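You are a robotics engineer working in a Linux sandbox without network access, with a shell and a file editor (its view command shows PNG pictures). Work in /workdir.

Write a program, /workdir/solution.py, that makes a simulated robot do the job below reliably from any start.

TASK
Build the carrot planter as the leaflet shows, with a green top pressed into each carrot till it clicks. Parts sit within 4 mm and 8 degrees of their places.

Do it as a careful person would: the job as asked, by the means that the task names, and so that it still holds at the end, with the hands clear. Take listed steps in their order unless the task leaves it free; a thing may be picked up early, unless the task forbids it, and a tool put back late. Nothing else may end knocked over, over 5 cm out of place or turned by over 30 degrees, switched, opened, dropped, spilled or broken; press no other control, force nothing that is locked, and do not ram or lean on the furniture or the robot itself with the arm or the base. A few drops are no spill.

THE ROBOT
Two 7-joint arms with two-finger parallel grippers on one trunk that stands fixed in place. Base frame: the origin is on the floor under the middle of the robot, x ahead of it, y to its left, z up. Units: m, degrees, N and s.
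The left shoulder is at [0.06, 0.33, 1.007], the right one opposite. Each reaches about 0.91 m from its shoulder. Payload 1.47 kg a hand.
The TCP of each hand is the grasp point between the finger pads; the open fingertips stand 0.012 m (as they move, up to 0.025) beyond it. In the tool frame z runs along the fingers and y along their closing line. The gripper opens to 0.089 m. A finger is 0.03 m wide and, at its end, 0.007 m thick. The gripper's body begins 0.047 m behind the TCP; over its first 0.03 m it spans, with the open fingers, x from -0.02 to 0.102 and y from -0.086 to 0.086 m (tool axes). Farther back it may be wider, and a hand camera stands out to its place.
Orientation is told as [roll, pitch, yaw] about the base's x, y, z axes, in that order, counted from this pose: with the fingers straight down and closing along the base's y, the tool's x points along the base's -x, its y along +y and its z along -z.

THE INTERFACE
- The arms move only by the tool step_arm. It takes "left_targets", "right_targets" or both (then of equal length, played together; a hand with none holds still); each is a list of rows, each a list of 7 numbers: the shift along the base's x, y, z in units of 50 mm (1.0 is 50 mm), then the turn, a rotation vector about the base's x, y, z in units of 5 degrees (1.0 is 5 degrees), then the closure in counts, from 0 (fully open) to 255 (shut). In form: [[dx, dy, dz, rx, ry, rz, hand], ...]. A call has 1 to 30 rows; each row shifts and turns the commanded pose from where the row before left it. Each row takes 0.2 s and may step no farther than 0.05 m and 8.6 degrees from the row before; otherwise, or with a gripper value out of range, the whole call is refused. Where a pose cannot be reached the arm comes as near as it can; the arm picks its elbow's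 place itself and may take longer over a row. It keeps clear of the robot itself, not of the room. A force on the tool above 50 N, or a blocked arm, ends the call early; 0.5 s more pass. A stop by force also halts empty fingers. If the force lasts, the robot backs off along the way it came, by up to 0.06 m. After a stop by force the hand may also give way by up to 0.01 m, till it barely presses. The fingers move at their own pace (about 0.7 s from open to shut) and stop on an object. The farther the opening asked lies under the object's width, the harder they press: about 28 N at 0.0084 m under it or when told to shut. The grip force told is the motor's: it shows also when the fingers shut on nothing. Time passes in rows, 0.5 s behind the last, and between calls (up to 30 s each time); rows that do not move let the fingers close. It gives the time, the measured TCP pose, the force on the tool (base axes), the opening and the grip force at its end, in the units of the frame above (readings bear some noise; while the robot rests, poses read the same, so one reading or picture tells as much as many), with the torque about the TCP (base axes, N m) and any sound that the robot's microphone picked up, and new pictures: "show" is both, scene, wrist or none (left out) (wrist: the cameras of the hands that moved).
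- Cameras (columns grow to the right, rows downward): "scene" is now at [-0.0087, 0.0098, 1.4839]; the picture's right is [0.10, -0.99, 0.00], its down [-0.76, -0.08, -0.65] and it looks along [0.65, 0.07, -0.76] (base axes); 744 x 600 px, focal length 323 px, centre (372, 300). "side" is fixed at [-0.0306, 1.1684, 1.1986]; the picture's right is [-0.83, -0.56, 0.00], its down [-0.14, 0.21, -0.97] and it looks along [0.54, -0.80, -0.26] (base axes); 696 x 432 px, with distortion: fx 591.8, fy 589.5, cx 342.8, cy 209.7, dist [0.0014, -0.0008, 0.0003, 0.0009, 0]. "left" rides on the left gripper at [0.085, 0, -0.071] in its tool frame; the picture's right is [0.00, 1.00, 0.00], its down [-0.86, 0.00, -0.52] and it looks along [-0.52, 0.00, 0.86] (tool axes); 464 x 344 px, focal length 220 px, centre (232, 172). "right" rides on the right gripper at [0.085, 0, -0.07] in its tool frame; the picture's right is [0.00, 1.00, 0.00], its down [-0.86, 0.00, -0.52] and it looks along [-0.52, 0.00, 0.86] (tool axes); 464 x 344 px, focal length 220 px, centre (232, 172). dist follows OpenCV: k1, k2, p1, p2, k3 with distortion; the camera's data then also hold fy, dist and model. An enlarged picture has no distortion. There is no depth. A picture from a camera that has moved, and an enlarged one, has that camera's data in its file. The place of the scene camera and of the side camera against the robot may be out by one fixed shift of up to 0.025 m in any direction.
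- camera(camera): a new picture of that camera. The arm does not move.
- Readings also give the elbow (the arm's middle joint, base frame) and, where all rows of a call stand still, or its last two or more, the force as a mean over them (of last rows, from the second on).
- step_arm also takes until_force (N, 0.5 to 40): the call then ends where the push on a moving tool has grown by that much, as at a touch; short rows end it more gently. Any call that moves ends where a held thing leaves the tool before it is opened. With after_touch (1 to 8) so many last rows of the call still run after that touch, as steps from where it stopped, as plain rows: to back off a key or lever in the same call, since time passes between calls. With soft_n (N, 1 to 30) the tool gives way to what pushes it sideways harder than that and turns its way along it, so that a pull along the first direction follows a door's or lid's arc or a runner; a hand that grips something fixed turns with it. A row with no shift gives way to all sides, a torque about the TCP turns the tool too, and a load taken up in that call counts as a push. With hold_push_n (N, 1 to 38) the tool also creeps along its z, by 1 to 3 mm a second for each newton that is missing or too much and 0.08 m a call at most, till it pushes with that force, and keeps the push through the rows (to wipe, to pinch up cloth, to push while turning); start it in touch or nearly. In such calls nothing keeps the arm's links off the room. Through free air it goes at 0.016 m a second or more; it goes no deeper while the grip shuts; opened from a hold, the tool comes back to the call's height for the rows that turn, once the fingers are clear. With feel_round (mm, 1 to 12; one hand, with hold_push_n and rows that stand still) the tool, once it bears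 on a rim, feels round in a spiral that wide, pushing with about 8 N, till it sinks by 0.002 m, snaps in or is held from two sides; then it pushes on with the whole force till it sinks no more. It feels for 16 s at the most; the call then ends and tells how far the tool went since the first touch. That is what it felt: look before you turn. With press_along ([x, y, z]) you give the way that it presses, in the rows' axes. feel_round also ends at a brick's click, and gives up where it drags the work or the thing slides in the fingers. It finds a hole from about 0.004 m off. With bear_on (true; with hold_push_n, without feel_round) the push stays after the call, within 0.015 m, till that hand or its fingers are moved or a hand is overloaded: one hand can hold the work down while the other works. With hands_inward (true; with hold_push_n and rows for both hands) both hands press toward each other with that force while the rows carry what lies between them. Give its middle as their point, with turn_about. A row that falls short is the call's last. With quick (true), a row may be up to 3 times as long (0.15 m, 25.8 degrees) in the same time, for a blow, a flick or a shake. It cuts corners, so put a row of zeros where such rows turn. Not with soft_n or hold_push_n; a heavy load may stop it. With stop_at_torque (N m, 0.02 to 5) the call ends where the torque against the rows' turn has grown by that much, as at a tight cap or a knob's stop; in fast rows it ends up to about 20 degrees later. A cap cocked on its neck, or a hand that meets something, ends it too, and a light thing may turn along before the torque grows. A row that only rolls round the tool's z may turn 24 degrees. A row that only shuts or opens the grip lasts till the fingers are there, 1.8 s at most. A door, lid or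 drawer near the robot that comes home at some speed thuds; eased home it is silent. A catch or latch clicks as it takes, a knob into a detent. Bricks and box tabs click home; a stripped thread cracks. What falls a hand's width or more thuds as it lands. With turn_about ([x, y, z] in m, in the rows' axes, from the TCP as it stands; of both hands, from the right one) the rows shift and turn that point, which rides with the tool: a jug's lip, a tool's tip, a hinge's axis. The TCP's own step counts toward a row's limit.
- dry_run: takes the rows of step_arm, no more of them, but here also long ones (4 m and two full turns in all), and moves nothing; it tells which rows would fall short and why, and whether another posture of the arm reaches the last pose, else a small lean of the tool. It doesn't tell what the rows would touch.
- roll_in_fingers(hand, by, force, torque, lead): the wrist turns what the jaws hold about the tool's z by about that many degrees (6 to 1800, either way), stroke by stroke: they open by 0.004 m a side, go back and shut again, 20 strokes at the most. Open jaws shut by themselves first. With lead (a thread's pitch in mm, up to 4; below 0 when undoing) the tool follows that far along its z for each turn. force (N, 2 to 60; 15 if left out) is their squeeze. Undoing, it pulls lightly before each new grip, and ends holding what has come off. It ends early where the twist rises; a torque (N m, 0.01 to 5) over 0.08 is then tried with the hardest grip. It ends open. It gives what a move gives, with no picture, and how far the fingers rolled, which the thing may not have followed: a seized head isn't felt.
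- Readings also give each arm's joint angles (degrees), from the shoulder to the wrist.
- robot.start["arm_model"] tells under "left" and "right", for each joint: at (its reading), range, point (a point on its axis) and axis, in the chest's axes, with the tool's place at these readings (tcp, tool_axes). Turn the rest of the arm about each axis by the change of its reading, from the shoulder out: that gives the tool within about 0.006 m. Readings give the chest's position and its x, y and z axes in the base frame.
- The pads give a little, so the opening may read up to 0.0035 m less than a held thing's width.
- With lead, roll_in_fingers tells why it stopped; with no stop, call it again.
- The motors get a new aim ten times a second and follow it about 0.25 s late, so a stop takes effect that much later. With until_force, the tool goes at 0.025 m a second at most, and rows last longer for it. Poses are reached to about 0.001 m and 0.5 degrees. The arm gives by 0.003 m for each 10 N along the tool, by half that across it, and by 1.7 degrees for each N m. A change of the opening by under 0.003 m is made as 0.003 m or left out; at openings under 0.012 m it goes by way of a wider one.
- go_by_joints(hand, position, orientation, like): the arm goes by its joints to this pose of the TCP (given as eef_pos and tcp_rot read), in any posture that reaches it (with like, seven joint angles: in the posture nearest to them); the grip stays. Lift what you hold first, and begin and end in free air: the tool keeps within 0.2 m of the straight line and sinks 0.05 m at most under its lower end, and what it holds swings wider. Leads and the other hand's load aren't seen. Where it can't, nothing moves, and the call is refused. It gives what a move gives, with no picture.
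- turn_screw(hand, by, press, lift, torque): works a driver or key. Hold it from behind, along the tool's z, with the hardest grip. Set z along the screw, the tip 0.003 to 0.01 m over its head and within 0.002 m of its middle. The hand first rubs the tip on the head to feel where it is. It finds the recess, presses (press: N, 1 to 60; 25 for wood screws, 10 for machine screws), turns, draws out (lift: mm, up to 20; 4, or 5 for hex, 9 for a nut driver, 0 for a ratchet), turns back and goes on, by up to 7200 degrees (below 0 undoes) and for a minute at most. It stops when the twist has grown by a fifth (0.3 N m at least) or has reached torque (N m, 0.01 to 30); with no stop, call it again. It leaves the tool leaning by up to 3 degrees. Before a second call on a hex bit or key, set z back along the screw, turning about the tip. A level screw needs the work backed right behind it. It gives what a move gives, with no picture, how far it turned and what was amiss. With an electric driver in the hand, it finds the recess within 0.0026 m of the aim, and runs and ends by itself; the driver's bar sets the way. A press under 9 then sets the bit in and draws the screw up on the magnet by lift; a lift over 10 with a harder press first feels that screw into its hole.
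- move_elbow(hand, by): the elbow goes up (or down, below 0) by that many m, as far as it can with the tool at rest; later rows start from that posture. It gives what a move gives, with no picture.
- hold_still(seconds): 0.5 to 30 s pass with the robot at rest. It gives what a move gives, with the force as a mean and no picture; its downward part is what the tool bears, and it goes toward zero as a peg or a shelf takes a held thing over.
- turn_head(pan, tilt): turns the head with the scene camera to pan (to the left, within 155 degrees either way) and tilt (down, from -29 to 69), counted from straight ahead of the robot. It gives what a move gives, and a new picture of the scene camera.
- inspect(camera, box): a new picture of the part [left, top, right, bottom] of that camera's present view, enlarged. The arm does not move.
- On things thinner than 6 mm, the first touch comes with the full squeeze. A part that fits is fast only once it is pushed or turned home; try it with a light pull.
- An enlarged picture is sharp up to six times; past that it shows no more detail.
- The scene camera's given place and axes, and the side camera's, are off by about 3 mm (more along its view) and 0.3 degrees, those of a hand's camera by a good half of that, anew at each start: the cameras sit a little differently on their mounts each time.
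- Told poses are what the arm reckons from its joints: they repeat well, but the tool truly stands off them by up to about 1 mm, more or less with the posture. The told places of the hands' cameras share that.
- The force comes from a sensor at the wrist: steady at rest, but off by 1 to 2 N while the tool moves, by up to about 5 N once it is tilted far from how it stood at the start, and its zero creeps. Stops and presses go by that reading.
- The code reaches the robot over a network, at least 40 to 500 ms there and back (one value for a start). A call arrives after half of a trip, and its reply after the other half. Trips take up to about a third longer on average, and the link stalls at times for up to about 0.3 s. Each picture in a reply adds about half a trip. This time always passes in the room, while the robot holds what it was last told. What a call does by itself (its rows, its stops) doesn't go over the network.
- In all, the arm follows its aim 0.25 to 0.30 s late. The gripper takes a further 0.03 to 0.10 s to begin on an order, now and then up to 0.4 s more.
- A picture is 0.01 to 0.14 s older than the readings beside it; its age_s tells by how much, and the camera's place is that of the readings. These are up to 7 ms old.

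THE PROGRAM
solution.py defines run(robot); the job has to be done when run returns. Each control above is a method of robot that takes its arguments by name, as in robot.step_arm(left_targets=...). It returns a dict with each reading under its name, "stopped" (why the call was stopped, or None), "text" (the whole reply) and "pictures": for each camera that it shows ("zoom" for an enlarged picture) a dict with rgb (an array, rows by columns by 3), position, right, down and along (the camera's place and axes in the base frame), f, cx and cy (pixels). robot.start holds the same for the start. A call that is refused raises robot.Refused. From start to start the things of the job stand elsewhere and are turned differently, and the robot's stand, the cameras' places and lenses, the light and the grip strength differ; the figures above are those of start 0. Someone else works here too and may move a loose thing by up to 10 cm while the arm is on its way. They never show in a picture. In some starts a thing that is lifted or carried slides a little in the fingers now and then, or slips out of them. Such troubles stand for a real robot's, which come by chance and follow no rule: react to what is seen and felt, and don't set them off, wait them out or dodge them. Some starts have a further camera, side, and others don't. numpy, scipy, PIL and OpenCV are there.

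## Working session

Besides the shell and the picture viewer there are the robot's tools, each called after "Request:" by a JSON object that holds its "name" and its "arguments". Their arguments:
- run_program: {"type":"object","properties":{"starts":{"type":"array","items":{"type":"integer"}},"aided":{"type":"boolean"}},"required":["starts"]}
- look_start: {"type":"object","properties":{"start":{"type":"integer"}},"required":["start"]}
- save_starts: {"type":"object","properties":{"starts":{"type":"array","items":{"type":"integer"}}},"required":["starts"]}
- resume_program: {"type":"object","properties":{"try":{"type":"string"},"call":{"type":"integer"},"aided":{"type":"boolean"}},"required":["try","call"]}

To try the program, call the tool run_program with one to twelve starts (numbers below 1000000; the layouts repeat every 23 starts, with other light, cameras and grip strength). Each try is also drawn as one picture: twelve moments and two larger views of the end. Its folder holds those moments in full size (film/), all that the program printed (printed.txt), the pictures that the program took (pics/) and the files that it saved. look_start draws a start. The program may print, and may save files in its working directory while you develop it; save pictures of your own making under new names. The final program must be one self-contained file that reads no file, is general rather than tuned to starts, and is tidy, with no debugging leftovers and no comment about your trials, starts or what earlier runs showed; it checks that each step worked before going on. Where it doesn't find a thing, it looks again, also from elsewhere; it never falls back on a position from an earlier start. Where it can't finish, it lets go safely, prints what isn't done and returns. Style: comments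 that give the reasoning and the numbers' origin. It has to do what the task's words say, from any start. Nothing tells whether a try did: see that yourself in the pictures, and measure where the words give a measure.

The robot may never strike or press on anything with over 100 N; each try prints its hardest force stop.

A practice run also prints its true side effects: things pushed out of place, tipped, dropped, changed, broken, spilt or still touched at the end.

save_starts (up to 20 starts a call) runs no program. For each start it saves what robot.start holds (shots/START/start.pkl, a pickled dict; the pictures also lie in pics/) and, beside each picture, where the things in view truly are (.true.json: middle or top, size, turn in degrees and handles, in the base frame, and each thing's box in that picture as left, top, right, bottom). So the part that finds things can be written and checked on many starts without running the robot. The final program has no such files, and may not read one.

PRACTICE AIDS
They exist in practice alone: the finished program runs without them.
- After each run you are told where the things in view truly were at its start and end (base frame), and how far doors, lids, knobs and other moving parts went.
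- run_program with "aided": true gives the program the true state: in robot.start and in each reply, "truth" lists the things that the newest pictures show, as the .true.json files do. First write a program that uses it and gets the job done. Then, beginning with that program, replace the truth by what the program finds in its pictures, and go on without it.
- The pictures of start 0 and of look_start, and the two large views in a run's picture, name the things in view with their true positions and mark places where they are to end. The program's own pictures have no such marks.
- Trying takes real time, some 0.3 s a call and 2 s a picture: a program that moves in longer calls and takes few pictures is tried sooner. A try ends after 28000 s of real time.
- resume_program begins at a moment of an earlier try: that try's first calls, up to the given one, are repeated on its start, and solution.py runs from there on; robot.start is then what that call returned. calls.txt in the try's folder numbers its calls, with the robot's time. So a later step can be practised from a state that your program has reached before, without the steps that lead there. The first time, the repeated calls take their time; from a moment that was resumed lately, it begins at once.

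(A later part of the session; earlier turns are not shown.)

```bash
cd /workdir && cat src/40_vision.py
```

```text
# ----------------------------------------------------------------------------------------------------------
# Seeing: shapes are laid over the edges in the pictures
# ----------------------------------------------------------------------------------------------------------

def spread(shift, degrees):
    """Covariance of a pose correction, from its standard deviations."""
    return np.diag(np.concatenate([np.ones(3) * shift, np.ones(3) * np.radians(degrees)]) ** 2)


class View:
    """A picture with its camera's pose (x right, y down, z ahead) and the solids of room and robot."""

    def __init__(self, picture, T, cover, balance=1.0):
        self.rgb = cv2.GaussianBlur(np.asarray(picture["rgb"] * balance, np.float32), (0, 0), 0.8) + 1
        self.f, self.centre = picture["f"], np.array([picture["cx"], picture["cy"]])
        self.size = np.array(self.rgb.shape[1::-1])
        self.T, self.cover = T, cover

    @property
    def eye(self):
        return self.T[:3, 3]

    def project(self, points):
        """Pixels of the points, and how many pixels a millimetre makes at each."""
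        local = (points - self.eye) @ self.T[:3, :3]
        scale = self.f / np.maximum(local[..., 2], 1.0)
        return self.centre + local[..., :2] * scale[..., None], scale

    def sparse(self):
        """Every other pixel: colours, rays, and how far each gets to room or robot, table, mat and wood."""
        pixels = grid(*[np.arange(1, size, 2) for size in self.size])
        rays = unit((pixels.reshape(-1, 2) - self.centre) / self.f @ self.T[:3, :2].T + self.T[:3, 2])
        groups = [self.cover] + np.split(KIT.solids, [1, 2])
        return self.sample(pixels), rays, [first_hit(self.eye, rays, group) for group in groups]

    def holds(self, pixels):
        return np.all((pixels > 4) & (pixels < self.size - 4), -1)

    def shows(self, points, solids):
        return self.holds(self.project(points)[0]) & ~hidden(points, self.eye, np.concatenate([solids, self.cover]))

    def sample(self, grid):
        """Colours at a grid of pixel places, red first. Pixel centres lie at the halves."""
        colours = cv2.remap(self.rgb, (grid - 0.5).astype(np.float32), None, cv2.INTER_LINEAR,
                            borderMode=cv2.BORDER_REPLICATE)
        return np.moveaxis(colours, -1, 0)


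def outlines(view, shape, T):
    """For each convex piece, the corners on its outline and their pixels."""
    for piece in shape.pieces:
        points = apply(T, piece)
        pixels = view.project(points)[0]
        order = cv2.convexHull(pixels.astype(np.float32), returnPoints=False)[:, 0]
        yield points[order], pixels[order]


def expected_edges(view, shape, T, solids):
    """Points where the view should show an edge of the shape, the edges' normals, and which are outline."""
    marks = shape.marks @ T[:3, :3].T
    marks[:, 0] += T[:3, 3]
    marks = marks[np.sum(unit(view.eye - marks[:, 0]) * marks[:, 2], 1) > 0.2]
    points, tangents = [marks[:, 0]], [marks[:, 1]]
    loops = list(outlines(view, shape, T))
    for loop, pixels in loops:
        lengths = np.linalg.norm(np.roll(pixels, -1, 0) - pixels, axis=1) + 1e-9
        ends = np.cumsum(lengths)
        arc = np.arange(2, ends[-1], max(4, 1.2 * view.project(loop)[1].mean(), ends[-1] / 240))
        i = np.searchsorted(ends, arc)
        sides = (np.roll(loop, -1, 0) - loop)[i]
        along = loop[i] + sides * (1 - (ends[i] - arc) / lengths[i])[:, None]
        outer, spots = np.ones(len(i), bool), view.project(along)[0]
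        for _, other in loops:
            if other is not pixels:
                normals = unit((np.roll(other, -1, 0) - other)[:, ::-1] * (1, -1))
                outer &= (spots @ normals.T - np.sum(other * normals, 1)).max(1) > 1.5
        points.append(along[outer])
        tangents.append(unit(sides[outer]))
    points, tangents = np.vstack(points), np.vstack(tangents)
    seen = np.flatnonzero(view.shows(points, solids))
    seen = seen[::len(seen) // 700 + 1]
    direction = view.project(points[seen] + 0.1 * tangents[seen])[0] - view.project(points[seen])[0]
    return points[seen], unit(direction[:, ::-1] * (1, -1)), seen >= len(marks)


def found_edges(view, pixels, normals, reach, colour, coloured):
    """The strongest colour steps across each expected edge: their offsets in pixels and strengths (0 to 1).

    `coloured` tells, from 0 to 1, how far a step has to lead out of the given colour in order to count.
    """
    offsets = np.arange(-reach - 4, reach + 4.1, 0.5)
    grid = pixels[:, None] + offsets[:, None] * normals[:, None]
    sideways = (normals[:, ::-1] * (1, -1))[:, None]
    profile = sum(view.sample(grid + k * sideways) for k in (-1.5, 0, 1.5)) / 3
    step = np.linalg.norm(np.roll(profile, -2, 2) - np.roll(profile, 2, 2), axis=0)
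    grain = 3 + 1.5 * np.percentile(step, 30)
    before, after = np.roll(step, 1, 1), np.roll(step, -1, 1)
    strength = ((step >= before) & (step > after)) * np.maximum(0, 1 - grain / (step + 1e-6))
    if np.any(coloured):
        member = colour(*profile)
        inside = np.maximum(np.roll(member, 4, 1), np.roll(member, 8, 1))
        outside = np.minimum(np.roll(member, -4, 1), np.roll(member, -8, 1))
        strength *= 1 - coloured[:, None] * (1 - ramp(inside - outside, 0, 0.6))
    strength[:, np.abs(offsets) > reach] = 0
    exact = offsets + 0.25 * (before - after) / np.minimum(before - 2 * step + after, -1e-3)
    best = np.argsort(-strength, 1)[:, :int(3 + reach / 8)]
    return np.take_along_axis(exact, best, 1), np.take_along_axis(strength, best, 1)


def fit(shape, T, views, solids, prior, pivot=None, doubt=None, rounds=3):
    """Moves a shape from T until its edges lie on those in the views.

    `prior` is the covariance of the correction about `pivot`, and `doubt` how widely to search, if that is
    less. Since a neighbouring edge is easily taken for the right one, many first guesses are followed and
    the one that explains the most edges wins. Returns the pose, its covariance, and the share of the
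    expected edges that were found.
    """
    pivot = apply(T, shape.middle) if pivot is None else pivot
    doubt = prior if doubt is None else doubt
    stiffness, total, share, covariance = inv(prior), np.zeros(6), 0.0, prior
    # Orange and green stand out against everything; white is also the leaflet's colour.
    trust = {CARROT: 1.0, TOP: 1.0, SIDE_PANEL: 0.4, END_PANEL: 0.4}.get(shape, 0.0)
    for _ in range(rounds):
        spots, slopes, offsets, strengths, noise = [], [], [], [], []
        for view in views:
            points, normals, outline = expected_edges(view, shape, T, solids)
            if len(points) < 6:
                continue
            pixels, scale = view.project(points)
            depthwise = -np.sum(normals * (pixels - view.centre), 1) / view.f
            shift = scale[:, None] * np.column_stack([normals, depthwise]) @ view.T[:3, :3].T
            slope = np.hstack([shift, np.cross(points - pivot, shift)])
            reach = int(np.clip(4 + 3 * np.sqrt(np.sum(slope @ doubt * slope, 1)).mean(), 5, 72))
            offset, strength = found_edges(view, pixels, normals, reach, trust and shape.colours[0], trust * outline)
            padding = ((0, 0), (0, 12 - offset.shape[1]))
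            spots.append(points)
            slopes.append(slope)
            offsets.append(np.pad(offset, padding))
            strengths.append(np.pad(strength, padding))
            noise.append(np.hypot(0.7, 0.2 * scale))
        if not slopes:
            return T, covariance, 0.0
        slope, offset, strength, noise = map(np.concatenate, (slopes, offsets, strengths, noise))
        used = max(1, np.count_nonzero(strength.any(0)))
        offset, strength = offset[:, :used], strength[:, :used]
        play = np.sqrt(np.sum(slope @ doubt * slope, 1))
        count = int(np.clip(8 * np.mean(play / noise), 4, 80))
        steps = np.random.default_rng(0).normal(size=(count, 6)) @ np.linalg.cholesky(doubt).T
        steps[0] = 0
        for narrowing in (0.7, 0.5, 0.35, 0.25, 0.15, 0.08, 0.03, 0, 0):
            width = np.hypot(narrowing * play, noise)
            miss = offset - (steps @ slope.T)[..., None]
            match = strength / (1 + (miss / width[:, None]) ** 2 / 3) ** 2
            nearest = match.argmax(2)[..., None]
            miss, match = (np.take_along_axis(a, nearest, 2)[..., 0] for a in (miss, match))
            # Neighbouring points err together, so each counts for a third of a measurement.
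            weight = match / width ** 2 / 3
            normal = (slope.T * weight[:, None]) @ slope + stiffness
            pull = (weight * miss) @ slope - (total + steps) @ stiffness
            steps += np.linalg.solve(normal, pull[..., None])[..., 0]
        best = np.argmax(match.sum(1) - 0.5 * np.sum((total + steps) @ stiffness * (total + steps), 1))
        T = pose(pivot) @ nudge(steps[best]) @ pose(-pivot) @ T
        pivot, total = pivot + steps[best, :3], total + steps[best]
        covariance, share = inv(normal[best]), np.mean(match[best] > 0.2)
        doubt = doubt / (25 if share > 0.6 else 3) + covariance
    _, y, z = apply(inv(T), np.vstack(spots)).T
    if shape is SIGN:
        # The sign's board looks the same either way up, so half of the share goes to the stem. Wood grain passes
        # for up to a fifth of its edges; a stem that is out of sight is rated a little above that.
        stem = match[best, z < 80] > 0.2
        share = (share + (stem.sum() + 3) / (len(stem) + 10)) / 2
    if shape is SIDE_PANEL:
        # Its long edges fit anywhere along its length, so half of the share goes to the ends, unless they are hidden.
        ends = match[best, np.abs(y) > 113.5] > 0.2
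        share = (share + (ends.sum() + 10 * share) / (len(ends) + 10)) / 2
    return T, covariance, share


def fit_lengthwise(kind, T, views, solids, prior, pivot=None, doubt=None):
    """The pose and share of a fit. A side panel is also tried farther along, beyond the reach of a single fit."""
    T, _, share = fit(kind, T, views, solids, prior, pivot, doubt)
    if kind is SIDE_PANEL and share < 0.85:
        slid, _, slid_share = max((fit(kind, T @ pose(y * EY), views, solids, spread(2.5, 1))
                                   for y in range(-63, 64, 7)), key=lambda result: result[2])
        # A post's edge may pass for the end of a panel in its groove, so only a clear gain counts.
        if slid_share > share + 0.08:
            return slid, slid_share
    return T, share


class Calibration:
    """Where the robot stands in the kit's frame and how its cameras sit, as one Kalman filter.

    The starting errors are the stated ones: up to 25 mm for the scene camera, about 2 mm for the hands'.
    """

    def __init__(self):
        # Only the mat's height is taken as known; the kit is searched for all around this point.
        self.base = inv(pose((650, 60, 748)))
        self.mounts = {camera: np.eye(4) for camera in CAMERAS}
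        sizes = [spread((200, 200, 3), (0.03, 0.03, 20)), spread(12, 0.4), spread(2, 0.2), spread(2, 0.2)]
        self.covariance = np.diag(np.concatenate([np.diag(size) for size in sizes]))
        self.wood = {camera: WOOD[None] for camera in CAMERAS}

    def balance(self, camera):
        """The gains that give the kit's wood its usual colour, leaving out what was overexposed."""
        seen = self.wood[camera]
        return WOOD / np.median(seen[seen[:, 0] <= max(250, np.percentile(seen[:, 0], 15))], 0)

    def learn_colour(self, camera, view, solids):
        spots = np.vstack([RANDOM.uniform((x - a, y - b, z), (x + a, y + b, z), (int(a * b / 30), 3))
                           for x, y, a, b, z in BLOCKS])
        colours, before = view.sample(view.project(spots)[0][None])[:, 0].T, self.balance(camera)
        self.wood[camera] = np.vstack([self.wood[camera], colours[view.shows(spots, solids)] / before])
        view.rgb *= self.balance(camera) / before

    def camera_pose(self, camera, picture):
        told = pose(1000 * np.array(picture["position"]), axes(picture["along"], picture["right"]))
        return self.base @ told @ self.mounts[camera]

    def register(self, camera, view, solids, learn=False, doubt=None):
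        """Corrects the view's pose by the kit's edges in it and returns the share of them that was found.

        With `learn` the filter takes the correction in.
        """
        effect = np.zeros((6, 24))
        effect[:, :6] = np.eye(6)
        effect[:3, 3:6] = np.cross(np.eye(3), view.eye).T
        i = 6 + 6 * CAMERAS.index(camera)
        effect[:, i:i + 6] = np.kron(np.eye(2), view.T[:3, :3])
        # An arm stands off its told pose by up to 1 mm, differently in each posture.
        prior = effect @ self.covariance @ effect.T + (spread(0.3, 0.03) if camera == "scene" else spread(0.5, 0.08))
        seen, covariance, share = fit(KIT, np.eye(4), [view], solids, prior, view.eye, doubt, 4 if learn else 2)
        if share > 0.5:
            corrected = inv(seen) @ view.T
            change = np.concatenate([corrected[:3, 3] - view.eye, Rotation.from_matrix(seen[:3, :3].T).as_rotvec()])
            view.T = corrected
            if learn:
                self.learn_colour(camera, view, solids)
                gain = self.covariance @ effect.T @ inv(prior)
                self.covariance = self.covariance - gain @ (prior - covariance) @ gain.T
                steps = (gain @ change).reshape(4, 6)
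                self.base = nudge(steps[0]) @ self.base
                for name, step in zip(CAMERAS, steps[1:]):
                    self.mounts[name] = self.mounts[name] @ nudge(step)
        return share


def grid(xs, ys):
    return np.stack(np.meshgrid(xs, ys), -1)


def find_mat(view):
    """The kit's rough pose, from the pattern that the bluish mat makes among the wood."""
    plane = np.pad(grid(np.arange(-600, 500, 4.0), np.arange(-900, 900, 4.0)), ((0, 0), (0, 0), (0, 1)))
    r, _, b = view.sample(view.project(plane)[0])
    bluish = np.clip(6 * (b - r) / (b + r + 10) + 0.3, -1, 1)
    bluish *= view.shows(plane.reshape(-1, 3), ROOM[:0]).reshape(bluish.shape)
    window, results = plane[90:-90, 55:-70], []
    for yaw in range(-25, 26):
        local = window.reshape(-1, 3) @ rot(EZ, yaw)
        mat, table = (np.all(np.abs(local[:, :2] - s[:2, 3]) < s[:2, 4], 1) for s in (MAT, TABLE))
        mat[mat] = ~hidden(local[mat], view.eye @ rot(EZ, yaw), KIT.solids)
        pattern = (2.0 * mat - table).reshape(window.shape[:2])
        scores = cv2.matchTemplate(bluish.astype(np.float32), pattern.astype(np.float32), cv2.TM_CCORR_NORMED)
        row, column = np.unravel_index(scores.argmax(), scores.shape)
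        results.append((pose(plane[row, column] - window[0, 0], rot(EZ, yaw)), scores.max()))
    return max(results, key=lambda result: result[1])[0]


def find_leaflet(view):
    """The leaflet's pose behind the mat: about where the picture is paler inside its rim than outside."""
    sheets = [apply(LEAN, [(0, y * (210 + out), z) for y, z in ((-1, 200), (-1, 5 - out), (1, 5 - out), (1, 200))])
              for out in (-5, 5)]
    rims = np.array([np.linspace(sheet[:-1], sheet[1:], 25).reshape(-1, 3) for sheet in sheets])
    spots = np.pad(grid(np.arange(80, 190, 3), np.arange(-150, 150, 3)), ((0, 0), (0, 0), (0, 1))).reshape(-1, 3)
    results = []
    for yaw in range(-15, 16):
        r, _, b = view.sample(view.project(spots[:, None] + TABLE_Z * EZ + rims.reshape(-1, 3) @ rot(EZ, -yaw))[0])
        scores = np.clip(np.subtract(*np.split(b / r, 2, 1)), 0, 0.15).mean(1)
        results.append((pose(spots[scores.argmax()] + TABLE_Z * EZ, rot(EZ, yaw)), scores.max()))
    rough = max(results, key=lambda result: result[1])[0]
    return fit(LEAFLET, rough, [view], KIT.solids, spread((7, 7, 0.01), (0.01, 0.01, 1.5)), rough[:3, 3])[0]


def colour_weight(colour, colours, behind):
    """What each pixel says for (up to 1) or against (down to -1) a thing of some colour.

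    `behind` numbers what the pixel would show otherwise: room or robot, table, mat, wood, then other parts.
    The colour counts for nothing before the first of these, nor before whatever mostly has it anyway.
    """
    member, telling = colour(*colours), 1
    usual = np.bincount(behind.ravel(), member.ravel(), 3) / np.maximum(np.bincount(behind.ravel(), None, 3), 1)
    usual[0] = 1
    if colour is black:
        # Shadows on the mat are black too. The sign's lettering belongs to its face, and from afar makes it grey.
        member, usual[2], telling = cv2.morphologyEx(member, cv2.MORPH_CLOSE, np.ones((5, 5))), 1, wooden(*colours)
    if colour is white:
        # White in deep shade takes on the colour of the wood around it.
        telling = 1 - shade(*colours)
    return member * ramp(usual[behind], 0.6, 0.25) - (1 - member) * telling


class Evidence:
    """What the colours in some views say for or against a kind of part at any pose, given the other parts."""

    def __init__(self, kind, views, others):
        self.kind, self.maps, spots = kind, [], [np.zeros((0, 4))]
        for view in views:
            colours, rays, depths = view.sparse
            depths = np.array(depths + [first_hit(view.eye, rays, solids) for solids in others])
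            behind, depth = depths.argmin(0), depths.min(0)
            # The mat's rim is as brown as the table.
            behind = (behind - (behind == 2) * (view.eye[2] + depth * rays[:, 2] < -0.5)).reshape(colours[0].shape)
            weights = np.array([colour_weight(colour, colours, behind) for colour in kind.colours])
            stress = 1
            if kind in (CARROT, TOP):
                # Where two carrots or tops touch, the rim of their patch tells more than its inside.
                inside = cv2.GaussianBlur(kind.colours[0](*colours), (0, 0), 1.5 * view.f / np.median(depth))
                stress = 1.6 - 1.2 * inside * (weights > 0)
            self.maps.append((view, np.float32([weights, weights * stress]), depth.reshape(behind.shape)))
            for coat, weight in enumerate(weights):
                sure = np.flatnonzero(cv2.erode(weight, np.ones((3, 3))) > 0.3)
                sure = sure[RANDOM.random(len(sure)) < (depth[sure] / view.f) ** 2]
                points = view.eye + rays[sure] * (depth[sure] - RANDOM.exponential(25, len(sure)))[:, None]
                spots.append(np.column_stack([points, np.full(len(sure), coat)]))
        self.spots = np.vstack(spots)

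    def votes(self, points, coats, normals=None, rim=False):
        """The evidence at each point, summed over the views that have it in sight, and the most it could be."""
        total, most = np.zeros((2, *points.shape[:-1]))
        for view, weights, depth in self.maps:
            pixels, toward = view.project(points)[0], view.eye - points
            seen = view.holds(pixels)
            if seen.any():
                distance = np.sqrt(np.einsum("...i,...i", toward, toward))
                column, row = np.moveaxis(np.clip(pixels, 0, view.size - 2).astype(int) // 2, -1, 0)
                seen &= distance < depth[row, column] + 3
                if normals is not None:
                    seen = seen * np.maximum(np.einsum("...i,...i", normals, toward), 0) / distance
                total, most = total + seen * weights[int(rim), coats, row, column], most + seen
        return total, most

    def weigh(self, poses, rim=False):
        """The same for the part at each pose, summed over its surface."""
        points, normals = (rows @ poses[..., :3, :3].swapaxes(-1, -2) for rows in self.kind.skin)
        if white in self.kind.colours:
            # A face that looks down or to the back wall takes on the table's colour.
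            normals *= (normals @ (EZ - EX) > 0)[..., None]
        return np.sum(self.votes(points + poses[..., None, :3, 3], self.kind.coats, normals, rim), -1)

    def score(self, poses, leniency):
        """The evidence, less a price for reaching into the table or hovering above it.

        Rough guesses need some `leniency`, or they would lose against those that are out of sight.
        """
        points = self.kind.points @ poses[..., :3, :3].swapaxes(-1, -2) + poses[..., None, :3, 3]
        lowest = np.min(points[..., 2] - ground(points), -1)
        total, most = self.weigh(poses, True)
        return total + leniency * most - np.where(lowest < 0, -2 * lowest, 0.15 * lowest)

    def distinct(self, poses, scores, count):
        """The best poses, without those whose two ends lie close to a better one's."""
        poses = poses[np.argsort(-scores)[:4 * count]]
        ends = np.hstack([poses[:, :3, 3], poses[:, :3, 3] + poses[:, :3, :3] @ (2 * self.kind.middle)])
        return poses[~np.tril(cdist(ends, ends) < 12, -1).any(1)][:count]

    def guesses(self):
        """A few likely poses: random ones at coloured spots, bettered by ever smaller random steps.

        The spots around them are used up, so that another call looks elsewhere.
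        """
        kind, count = self.kind, 2500
        if len(self.spots) < 5:
            return []
        R = rot(EZ, RANDOM.uniform(0, 360, count)) @ RANDOM.choice(kind.rests, count)
        points, coats = self.spots[:, :3], self.spots[:, 3].astype(int)
        odds = 2 ** self.votes(points, coats)[0].clip(max=2)
        chosen = RANDOM.choice(len(odds), count, p=odds / odds.sum())
        centres = np.array([kind.skin[0][kind.coats == coat].mean(0) for coat in range(len(kind.colours))])
        poses = pose(points[chosen], R) @ pose(-centres[coats[chosen]])
        scores = self.score(poses, 0.8)
        for count, size in zip(np.geomspace(120, 16, 16).astype(int), np.geomspace(9, 1, 16)):
            poses = self.distinct(poses, scores, count)
            steps = RANDOM.normal(size=(len(poses) * 12, 2, 3)) * size * RANDOM.random((len(poses) * 12, 2, 1))
            steps[::12] = 0
            turns = Rotation.from_rotvec(steps[:, 1] * 2 / min(kind.radius, 60)).as_matrix()
            poses = poses[:, None] @ kind.at(kind.middle + steps[:, 0], turns).reshape(-1, 12, 4, 4)
            scores = self.score(poses, 0.09 * size)
            poses, scores = poses[np.arange(len(poses)), scores.argmax(1)], scores.max(1)
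        poses = self.distinct(poses, scores, 6)
        self.spots = self.spots[cdist(points, np.vstack([apply(T, centres) for T in poses])).min(1) > 35]
        return poses


def ground(points, margin=0):
    """The height of mat or table under the points, with the mat taken to be wider by a margin."""
    return np.where(np.all(np.abs(points[..., :2] - MAT[:2, 3]) < MAT[:2, 4] + margin, -1), 0, TABLE_Z)


def bedded(T):
    """The pose near T in which a top lies flat on the ground."""
    flat = TOP.at(apply(T, TOP.middle), spin(2, np.arctan2(T[1, 2], T[0, 2])) @ TOP.rests[0])
    points = apply(flat, TOP.corners)
    return raised(flat, np.max(ground(points) - points[:, 2]))


def search(kind, views, others, hints):
    """The pose of a part of this kind that is none of the others (given by their solids), or None.

    The `hints` are tried first. Both the edges and the colours have to agree; of the sign's two colours only
    one stands out at a time. Before the leaflet no colour stands out, so a hint also holds if nearly all of its
    edges are found and the colours say little against it.
    """
    evidence, solids = Evidence(kind, views, others), np.concatenate([KIT.solids, *others])
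    results, prior = [], spread((6, 6, 3), 10)
    # On the table's wood the sign's edges are faint, and only they tell on which side of the board the stem is.
    least, turns = (0.48, [np.eye(4), pose(212 * EZ, rot(EX, 180))]) if kind is SIGN else (0.55, [np.eye(4)])
    for guesses in itertools.chain([hints], (evidence.guesses() for _ in range(4))):
        for guess, turn in itertools.product(guesses, turns):
            rough, _, share = fit(kind, guess @ turn, views, solids, prior, doubt=spread(2, 120 / kind.radius))
            if share > 0.35:
                T, share = fit_lengthwise(kind, rough, views, solids, prior, doubt=spread(kind.radius / 30, 1))
                (total, most), points = evidence.weigh(T), apply(T, kind.points)
                # No part is sunk into the table, or is in the very place of another.
                if np.max(ground(points, -3) - points[:, 2]) > 7 or np.mean(depths(points, solids) > -1.5) > 0.85:
                    continue
                if (share > least and total > max(5 / share, 0.25 * most / len(kind.colours))
                        or guesses is hints and share > 0.85 and total > 5 - 0.2 * most):
                    results.append((share if kind is SIGN else total * share, share, T))
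        if results:
            break
    else:
        return None
    _, share, T = max(results, key=lambda result: result[0])
    if kind is TOP:
        # Its soft outline tells little about a top's slope. If it fits nearly as well lying flat, then it does.
        flat, _, flat_share = fit(kind, bedded(T), views, solids, spread((3, 3, 0.2), (0.3, 0.3, 5)))
        return flat if flat_share > share - 0.085 else T
    return T
```

```bash
cd /workdir && cat src/55_find.py; cat dev/brief.sh; cat dev/d7.py
```

```text
# ----------------------------------------------------------------------------------------------------------
# Finding the kit and the parts
# ----------------------------------------------------------------------------------------------------------

# Spots on the table for each hand to look at, and from where: every corner is seen from two sides.
VANTAGES = {"left": [((-60, 110, 30), (-0.4, 0.1, 1)), ((90, 320, 20), (-0.1, -0.3, 1)),
                     ((40, 400, 20), (-0.1, 0.6, 1)), ((-130, 340, 20), (-0.3, 0.3, 1))],
            "right": [((-20, -70, 30), (-0.2, -0.2, 1)), ((50, -270, 30), (-0.1, 0.55, 1)),
                      ((50, -320, 30), (-0.1, -0.45, 1)), ((-120, -320, 20), (-0.3, 0, 1))]}


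def find_kit(rig):
    """Fixes the kit's frame from the scene camera, turning the head until it shows the mat; then the leaflet."""
    for pan, tilt in ((0, 50), (-20, 50), (20, 50), (0, 35), (-10, 60), (10, 42)):
        rig.calibration = Calibration()
        picture = rig.lenses["scene"] = rig.call("turn_head", pan=pan, tilt=tilt)["pictures"]["scene"]
        rig.calibration.base = inv(find_mat(rig.view("scene", picture))) @ rig.calibration.base
        if rig.calibration.register("scene", rig.view("scene", picture), rig.scenery(), True, spread(7, 0.6)) > 0.65:
            break
    else:
        raise Setback("the kit isn't seen")
    for hand in HANDS:
        rig.photograph(hand, learn=True)
    # While the arms get out of the view, the leaflet is taken to stand all along the mat's far edge.
    rig.room = np.concatenate([ROOM] + [placed(pose((88, y, TABLE_Z)), LEAFLET.solids) for y in (-150, 150)])
    for hand in HANDS:
        rig.rest(hand)
    rig.room = ROOM
    leaflet = find_leaflet(rig.photograph("scene", rectangle(170, 0, 80, 370, 100)))
    rig.room = np.concatenate([ROOM, placed(leaflet, LEAFLET.solids)])


def survey(rig, scatter):
    """Views of the whole table from many sides, which also teach the calibration. `scatter` varies them."""
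    views = []
    for hand in HANDS:
        rig.rest(OTHER[hand])
        rig.jaws(hand, FULL_OPENING)
        for spot, side in VANTAGES[hand]:
            spot, side = (spot, side) + scatter * RANDOM.normal(size=(2, 3)) * [(40, 70, 0), (0.25, 0.3, 0)]
            if rig.aim_camera(hand, spot[None], 270, lambda outward: angle(outward, side) / 5):
                views.append(rig.photograph(hand, learn=True))
    rig.rest(HANDS[-1])
    return views + [rig.photograph("scene", rectangle(-40, y, 240, 130, 0), True) for y in (380, 0, -380)]


def look_at(rig, cameras, points):
    """Enlarged views of the points from those of the cameras that have some of them in sight."""
    return [rig.photograph(camera, points) for camera in cameras
            if rig.outlook(camera).shows(points, KIT.solids).mean() > 0.15]


def filled_place(part):
    """The place in which a part sits within the task's 4 mm and 8 degrees, or None.

    A carrot's turn about its length doesn't matter. Nor does a top's until it is pressed its last 2 mm home.
    """
    for place in [] if part.T is None else PLACES[part.kind]:
        tilt = min(difference(part.T, place @ turn)[1] for turn in part.kind.same)
        if part.kind is CARROT or part.kind is TOP and not part.clicked:
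            tilt = angle(part.T[:3, 2], EZ)
        if tilt < 8 and np.linalg.norm(part.middle - apply(place, part.kind.middle)) < 4 + 2 * (part.kind is TOP):
            return place
    return None


def open_places(rig):
    """The places still to be filled, in the leaflet's order.

    Of one kind the farthest from the shoulders comes first, so that no part has to go between two others.
    """
    shoulders = apply(rig.calibration.base, list(SHOULDER.values()))
    return [(kind, place) for kind, places in PLACES.items()
            for place in sorted(places, key=lambda place: -np.linalg.norm(shoulders - place[:3, 3], axis=1).min())
            if not rig.occupant(place)]


def likely_poses(rig, part):
    """Where to look for a part first. One that was lost may have dropped into a slot, or into its place."""
    if part.T is not None:
        return [part.T]
    kind, place = open_places(rig)[0]
    turns = pose(R=rot(EZ, np.arange(0, 180, 30 if kind is TOP else 180)))
    return [pose(slot) for slot in SLOTS.get(part.kind, ())] + [place @ turn for turn in turns if kind is part.kind]


def take_stock(rig, scatter):
    """Finds all parts that aren't known to be built in.

    A part that is seen nowhere else, and that no close look has missed, is still where it was, but hidden.
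    """
    if scatter:
        # The mat lies loose on the table, so whatever went wrong may have shifted the whole kit a little.
        rig.calibration.covariance[:6, :6] += spread((2, 2, 0), (0, 0, 0.4))
    views = survey(rig, scatter)
    for part in sorted((part for part in rig.parts if part.place is None), key=lambda part: part.T is None):
        found = search(part.kind, views, rig.others(part), likely_poses(rig, part))
        stocked(part, found)
        if found is not None or part.doubtful:
            part.T = found
        part.place, part.doubtful = filled_place(part), False


def recognise(rig, part, views, prior, expected):
    """Checks in close views that a part is about where it is expected, and refines its pose."""
    T, _, share = fit(part.kind, expected, views, rig.scenery(part), prior)
    total, most = Evidence(part.kind, views, rig.others(part)).weigh(T)
    note(f"seen {len(views)}v {total:.0f}/{most:.0f}", part, T, share)
    if share < 0.5 or total < -0.3 * most:
        return False
    part.T = T
    return True


def confirm(rig, part, views, expected, slack=2.0):
    """Counts a part as built in only if the views show it in a place."""
    part.place = filled_place(part) if recognise(rig, part, views, spread(slack, slack), expected) else None
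    if part.place is None:
        # A top keeps the benefit of the doubt, since the jaws that press it will feel whether it is there.
        part.clicked, part.doubtful = False, part.kind is not TOP
        raise Setback(f"the {part.kind.name} isn't seen in its place")


#!/bin/sh
# brief.sh RUN: the moves and setbacks of each start of a dev run
for d in /workdir/runs/$1; do echo "== ${d##*/}"; grep -vE '^  \[|^ +File|^ +[a-z~^]|^Trace|^$|TEXT|^calls' $d/out.txt | sed -E 's/ +/ /g; s/\. / /g; s/\.\]/]/g; s/ az.*slide/ sl/; s/ cost.*//' | uniq -c | sed 's/^ *1 //' | cut -c1-120; done
UNSURE = False
LIMIT = 1100
RESUME = None
# practice of the recovery: lets go of one part of each flat kind on its way
WHICH = [SIDE_PANEL, END_PANEL, SOIL]; UNTIL = CARROT
DICE = []
_choose = choose
def choose(rig, kind):
    if kind is UNTIL: raise RuntimeError("all in")
    return _choose(rig, kind)
_put = put
def put(rig, move):
    part, hand = move.part, move.hand
    if not DICE: DICE.append(np.random.default_rng(int(abs(rig.calibration.base[0, 3]) * 1000)))
    last = sum(k is part.kind for k, _ in open_places(rig)) == 1
    if part.kind in WHICH and (last or DICE[0].random() < 0.5):
        WHICH.remove(part.kind)
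        path = np.vstack([rig.joints(hand), rig.route(hand, move.chains[1][2])])
        f = np.clip(DICE[0].uniform(-0.1, 0.9), 0, 1) * (len(path) - 1); i = int(f)
        for q in list(path[1:i + 1]) + [path[i] + (f - i) * (path[i + 1] - path[i])]:
            if np.abs(q - rig.joints(hand)).max() > 0.5: rig.swing(hand, q)
        print("LET GO", part.kind.name, part.middle.round())
        rig.held = {}
        rig.jaws(hand, rig.opening(hand) + 8)
        part.T, part.tries = None, [(side, None) for side, _ in part.tries]
        raise Setback("let go")
    _put(rig, move)
_stock = take_stock; STOCKS = [0]
def take_stock(*a):
    STOCKS[0] += 1
    if STOCKS[0] > 19: raise RuntimeError("limit")
    _stock(*a)
AROUND = AROUND[:8]
def AFTER(rig): pass
```

```bash
cd /workdir && for s in 15 20 22; do dev/brief.sh 055_start$s | awk '!(/^SHOVE/ && ++n>3)' | head -45; done; cat dev/vpics.py; cat dev/c79.py
```

```text
== 055_start15
32 side panel [-92 -0 28] l w6 d13.0 o0 tilt 1>0 sl 0
64 side panel [-138 -0 28] l w6 d13.0 o0 tilt 2>0 sl 0
LET GO side panel [-110 -4 104]
Setback: let go
103 SHOVE side panel [-79 -4 13] by [-1 51 0] t1 turn 5 c41 195.1
114 SHOVE side panel [-78 -3 12] by [ 1 22 0] t0 turn 2 c41 250.0
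124 SHOVE side panel [-76 8 12] by [-16 16 0] t1 turn 3 c41 298.0
134 SHOVE side panel [-77 19 12] by [ 2 20 0] t5 turn 1 c41 345.8
144 SHOVE side panel [-76 31 12] by [35 -9 0] t4 turn 2 c41 394.6
154 SHOVE side panel [-77 31 12] by [-31 -4 0] t11 turn 2 c42 443.9
165 SHOVE side panel [-77 31 12] by [ 28 -20 0] t1 turn 2 c42 495.9
178 SHOVE side panel [-75 30 11] by [ 10 -22 0] t1 turn 1 c42 552.9
190 SHOVE side panel [-74 23 12] by [25 17 0] t6 turn 0 c42 606.3
200 SHOVE side panel [-62 32 9] by [ 0 21 0] t10 turn 2 c44 654.8
210 SHOVE side panel [-62 47 9] by [ 14 -15 0] t0 turn 0 c44 703.3
225 SHOVE side panel [-63 45 9] by [ 1 28 0] t21 turn 2 c44 762.1
237 SHOVE side panel [-62 58 9] by [ 5 24 0] t19 turn 0 c45 816.6
246 SHOVE side panel [-68 73 8] by [ -1 -22 0] t4 turn 0 c43 866.9
256 SHOVE side panel [-61 73 9] by [ 5 -22 0] t0 turn 0 c42 911.0
265 SHOVE side panel [-61 73 9] by [ 23 -23 0] t1 turn 1 c43 954.5
274 SHOVE side panel [-61 73 9] by [ 20 -13 0] t1 turn 0 c42 997.3
283 SHOVE side panel [-61 73 9] by [ 6 -24 0] t2 turn 0 c41 1041.5
292 SHOVE side panel [-61 73 9] by [ 2 -21 0] t1 turn 0 c41 1085.2
301 SHOVE side panel [-61 73 9] by [ 7 -22 0] t3 turn 1 c43 1128.6
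310 ASIDE carrot [-117 187 13] l w26 d6.0 o0 tilt 8>5 sl 0
Setback: the carrot is not where it was
347 ASIDE carrot [-113 202 12] l w26 d3.0 o0 tilt 30>15 sl 0
     17 Setback: no side panel is seen that can be taken
RuntimeError: limit
== 055_start20
33 side panel [-92 -0 27] r w6 d13.0 o0 tilt 0>0 sl 0
LET GO side panel [-89 3 94]
Setback: let go
70 SHOVE side panel [-143 0 27] by [-57 -11 0] t0 turn 6 c8 148.6
81 SHOVE side panel [-114 1 21] by [ 16 -26 0] t7 turn 6 c14 202.6
92 SHOVE side panel [-116 -1 22] by [ 28 -50 0] t1 turn 6 c14 255.5
103 SHOVE side panel [-112 -1 21] by [ 7 24 0] t6 turn 3 c15 309.4
114 SHOVE side panel [-112 1 21] by [ 22 -38 0] t1 turn 4 c15 362.9
125 SHOVE side panel [-112 -1 21] by [ 3 -50 0] t10 turn 3 c15 416.9
135 SHOVE side panel [-112 -1 21] by [ 2 25 0] t6 turn 3 c15 469.4
146 SHOVE side panel [-113 1 22] by [ 18 -22 0] t6 turn 4 c15 522.8
156 SHOVE side panel [-113 1 22] by [ 16 -68 0] t0 turn 3 c15 575.0
168 SHOVE side panel [-112 -1 21] by [ 12 -36 0] t0 turn 5 c14 630.0
178 SHOVE side panel [-112 -1 21] by [ 2 -31 0] t3 turn 4 c13 679.4
188 SHOVE side panel [-112 -1 21] by [-4 32 0] t13 turn 3 c15 728.5
198 SHOVE side panel [-112 1 21] by [ 9 -54 0] t2 turn 5 c14 780.6
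208 SHOVE side panel [-112 -1 21] by [ 34 -30 0] t2 turn 2 c15 831.4
218 SHOVE side panel [-113 -1 23] by [ 4 37 0] t5 turn 5 c14 882.3
229 SHOVE side panel [-112 -0 21] by [-1 41 0] t6 turn 5 c14 934.4
239 SHOVE side panel [-112 1 21] by [ -2 -37 0] t15 turn 2 c15 984.5
249 SHOVE side panel [-112 1 21] by [ 24 -17 0] t0 turn 4 c15 1037.6
258 SHOVE side panel [-115 1 25] by [33 43 0] t1 turn 5 c15 1087.9
269 SHOVE side panel [-114 -2 24] by [ 20 -43 0] t0 turn 6 c14 1138.7
279 SHOVE side panel [-113 -1 22] by [ 2 -22 0] t5 turn 3 c15 1189.8
289 SHOVE side panel [-139 -4 24] by [ -0 -61 0] t0 turn 0 c18 1240.2
Setback: the side panel isn't seen where it was left
329 SHOVE side panel [-138 -48 24] by [ 6 -85 0] t10 turn 0 c19 1368.6
Setback: the side panel is not where it was
367 ASIDE soil board [-202 0 16] l w58 d8.0 o0 tilt 0>0 sl 5
Setback: no side panel is seen that can be taken
414 SHOVE side panel [-142 -1 26] by [-44 -21 0] t3 turn 14 c5 1585.9
426 SHOVE side panel [-132 -1 23] by [ 1 -41 0] t0 turn 0 c20 1642.8
437 SHOVE side panel [-115 -31 11] by [-28 14 0] t0 turn 2 c23 1695.1
450 SHOVE side panel [-118 -1 17] by [-12 -27 0] t8 turn 0 c44 1754.2
460 SHOVE side panel [-118 0 17] by [-19 102 0] t1 turn 11 c44 1803.4
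Setback: the side panel isn't seen where it was left
504 SHOVE side panel [-131 -1 26] by [26 23 0] t6 turn 7 c18 1938.5
Setback: the side panel isn't seen where it was left
545 SHOVE side panel [-114 4 26] by [ 10 -20 0] t6 turn 2 c15 2078.1
557 SHOVE side panel [-135 -1 28] by [59 11 0] t10 turn 4 c6 2135.7
568 SHOVE side panel [-115 9 11] by [-37 -16 0] t5 turn 0 c44 2186.7
579 SHOVE side panel [-116 -8 11] by [-87 111 0] t23 turn 26 c32 2237.7
Setback: the side panel isn't seen where it was left
625 side panel [-143 0 39] l w6 d13.0 o0 tilt 13>10 sl 0
== 055_start22
34 side panel [-91 -0 27] r w6 d13.0 o0 tilt 20>20 sl 0
LET GO side panel [ 13 21 163]
Setback: let go
76 side panel [-138 -0 29] r w6 d13.0 o0 tilt 20>20 sl 0
110 side panel [-350 97 45] r w6 d13.0 o0 tilt 9>20 sl 0
Setback: the side panel is not where it was
      2 Setback: no side panel is seen that can be taken
200 side panel [-343 136 33] r w6 d13.0 o0 tilt 66>20 sl 0
Setback: go_by_joints was refused: it found no way there; nothing moved
239 side panel [-345 133 34] r w6 d13.0 o0 tilt 67>20 sl 0
Setback: the side panel is not where it was
279 side panel [-347 111 38] l w6 d13.0 o-0 tilt 72>30 sl 0
Setback: the side panel is not where it was
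318 side panel [-330 110 25] l w6 d13.0 o0 tilt 22>20 sl 0
Setback: the side panel is not where it was
Setback: no side panel is seen that can be taken
374 side panel [-337 154 24] r w6 d13.0 o-0 tilt 70>30 sl 0
Setback: the side panel is not where it was
      3 Setback: no side panel is seen that can be taken
500 side panel [-347 97 37] r w6 d13.0 o-0 tilt 13>10 sl 0
Setback: the side panel is not where it was
Setback: no side panel is seen that can be taken
564 side panel [-330 152 12] r w6 d13.0 o0 tilt 70>20 sl 0
Setback: the side panel is not where it was
605 side panel [-348 166 27] r w6 d13.0 o0 tilt 34>10 sl 0
Setback: the side panel is not where it was
      2 Setback: no side panel is seen that can be taken
RuntimeError: limit
import sys,pickle,cv2,numpy as np
run,a,b=sys.argv[1],int(sys.argv[2]),int(sys.argv[3]); w=int(sys.argv[4]) if len(sys.argv)>4 else 330; cols=int(sys.argv[5]) if len(sys.argv)>5 else 3
LOG,V=pickle.load(open(f'/workdir/runs/{run}/log.pkl','rb'))
ims=[cv2.putText(cv2.resize(cv2.imdecode(np.frombuffer(v['picture']['rgb'],np.uint8),1),(w,w*3//4),interpolation=cv2.INTER_AREA),f"{v['n']} {v['camera']}",(4,16),0,0.5,(0,0,255),2) for v in V if a<=v['n']<=b]
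print(len(ims))
ims+=[0*ims[0]]*(-len(ims)%cols)
cv2.imwrite('/tmp/m.png',np.vstack([np.hstack(ims[i:i+cols]) for i in range(0,len(ims),cols)]))
from du import *
exec(open('drv_common.py').read().split('def desc')[1].split('STATES')[0].join(['def desc','']))
for a in sys.argv[1:]:
    r,n=a.split(':'); rig=state(r,int(n)); kind=open_places(rig)[0][0]
    p=[p for p in rig.parts if p.kind is kind and p.place is None][0]
    print(r,p.middle.round(),p.T[:3,2].round(2),p.T[:3,1].round(2))
    for i in range(3):
        t=time.time(); m=choose(rig,kind); print('  ',m and desc(m),m and apply(m.goal,kind.middle).round(),f'{time.time()-t:.0f}s',flush=True)
```

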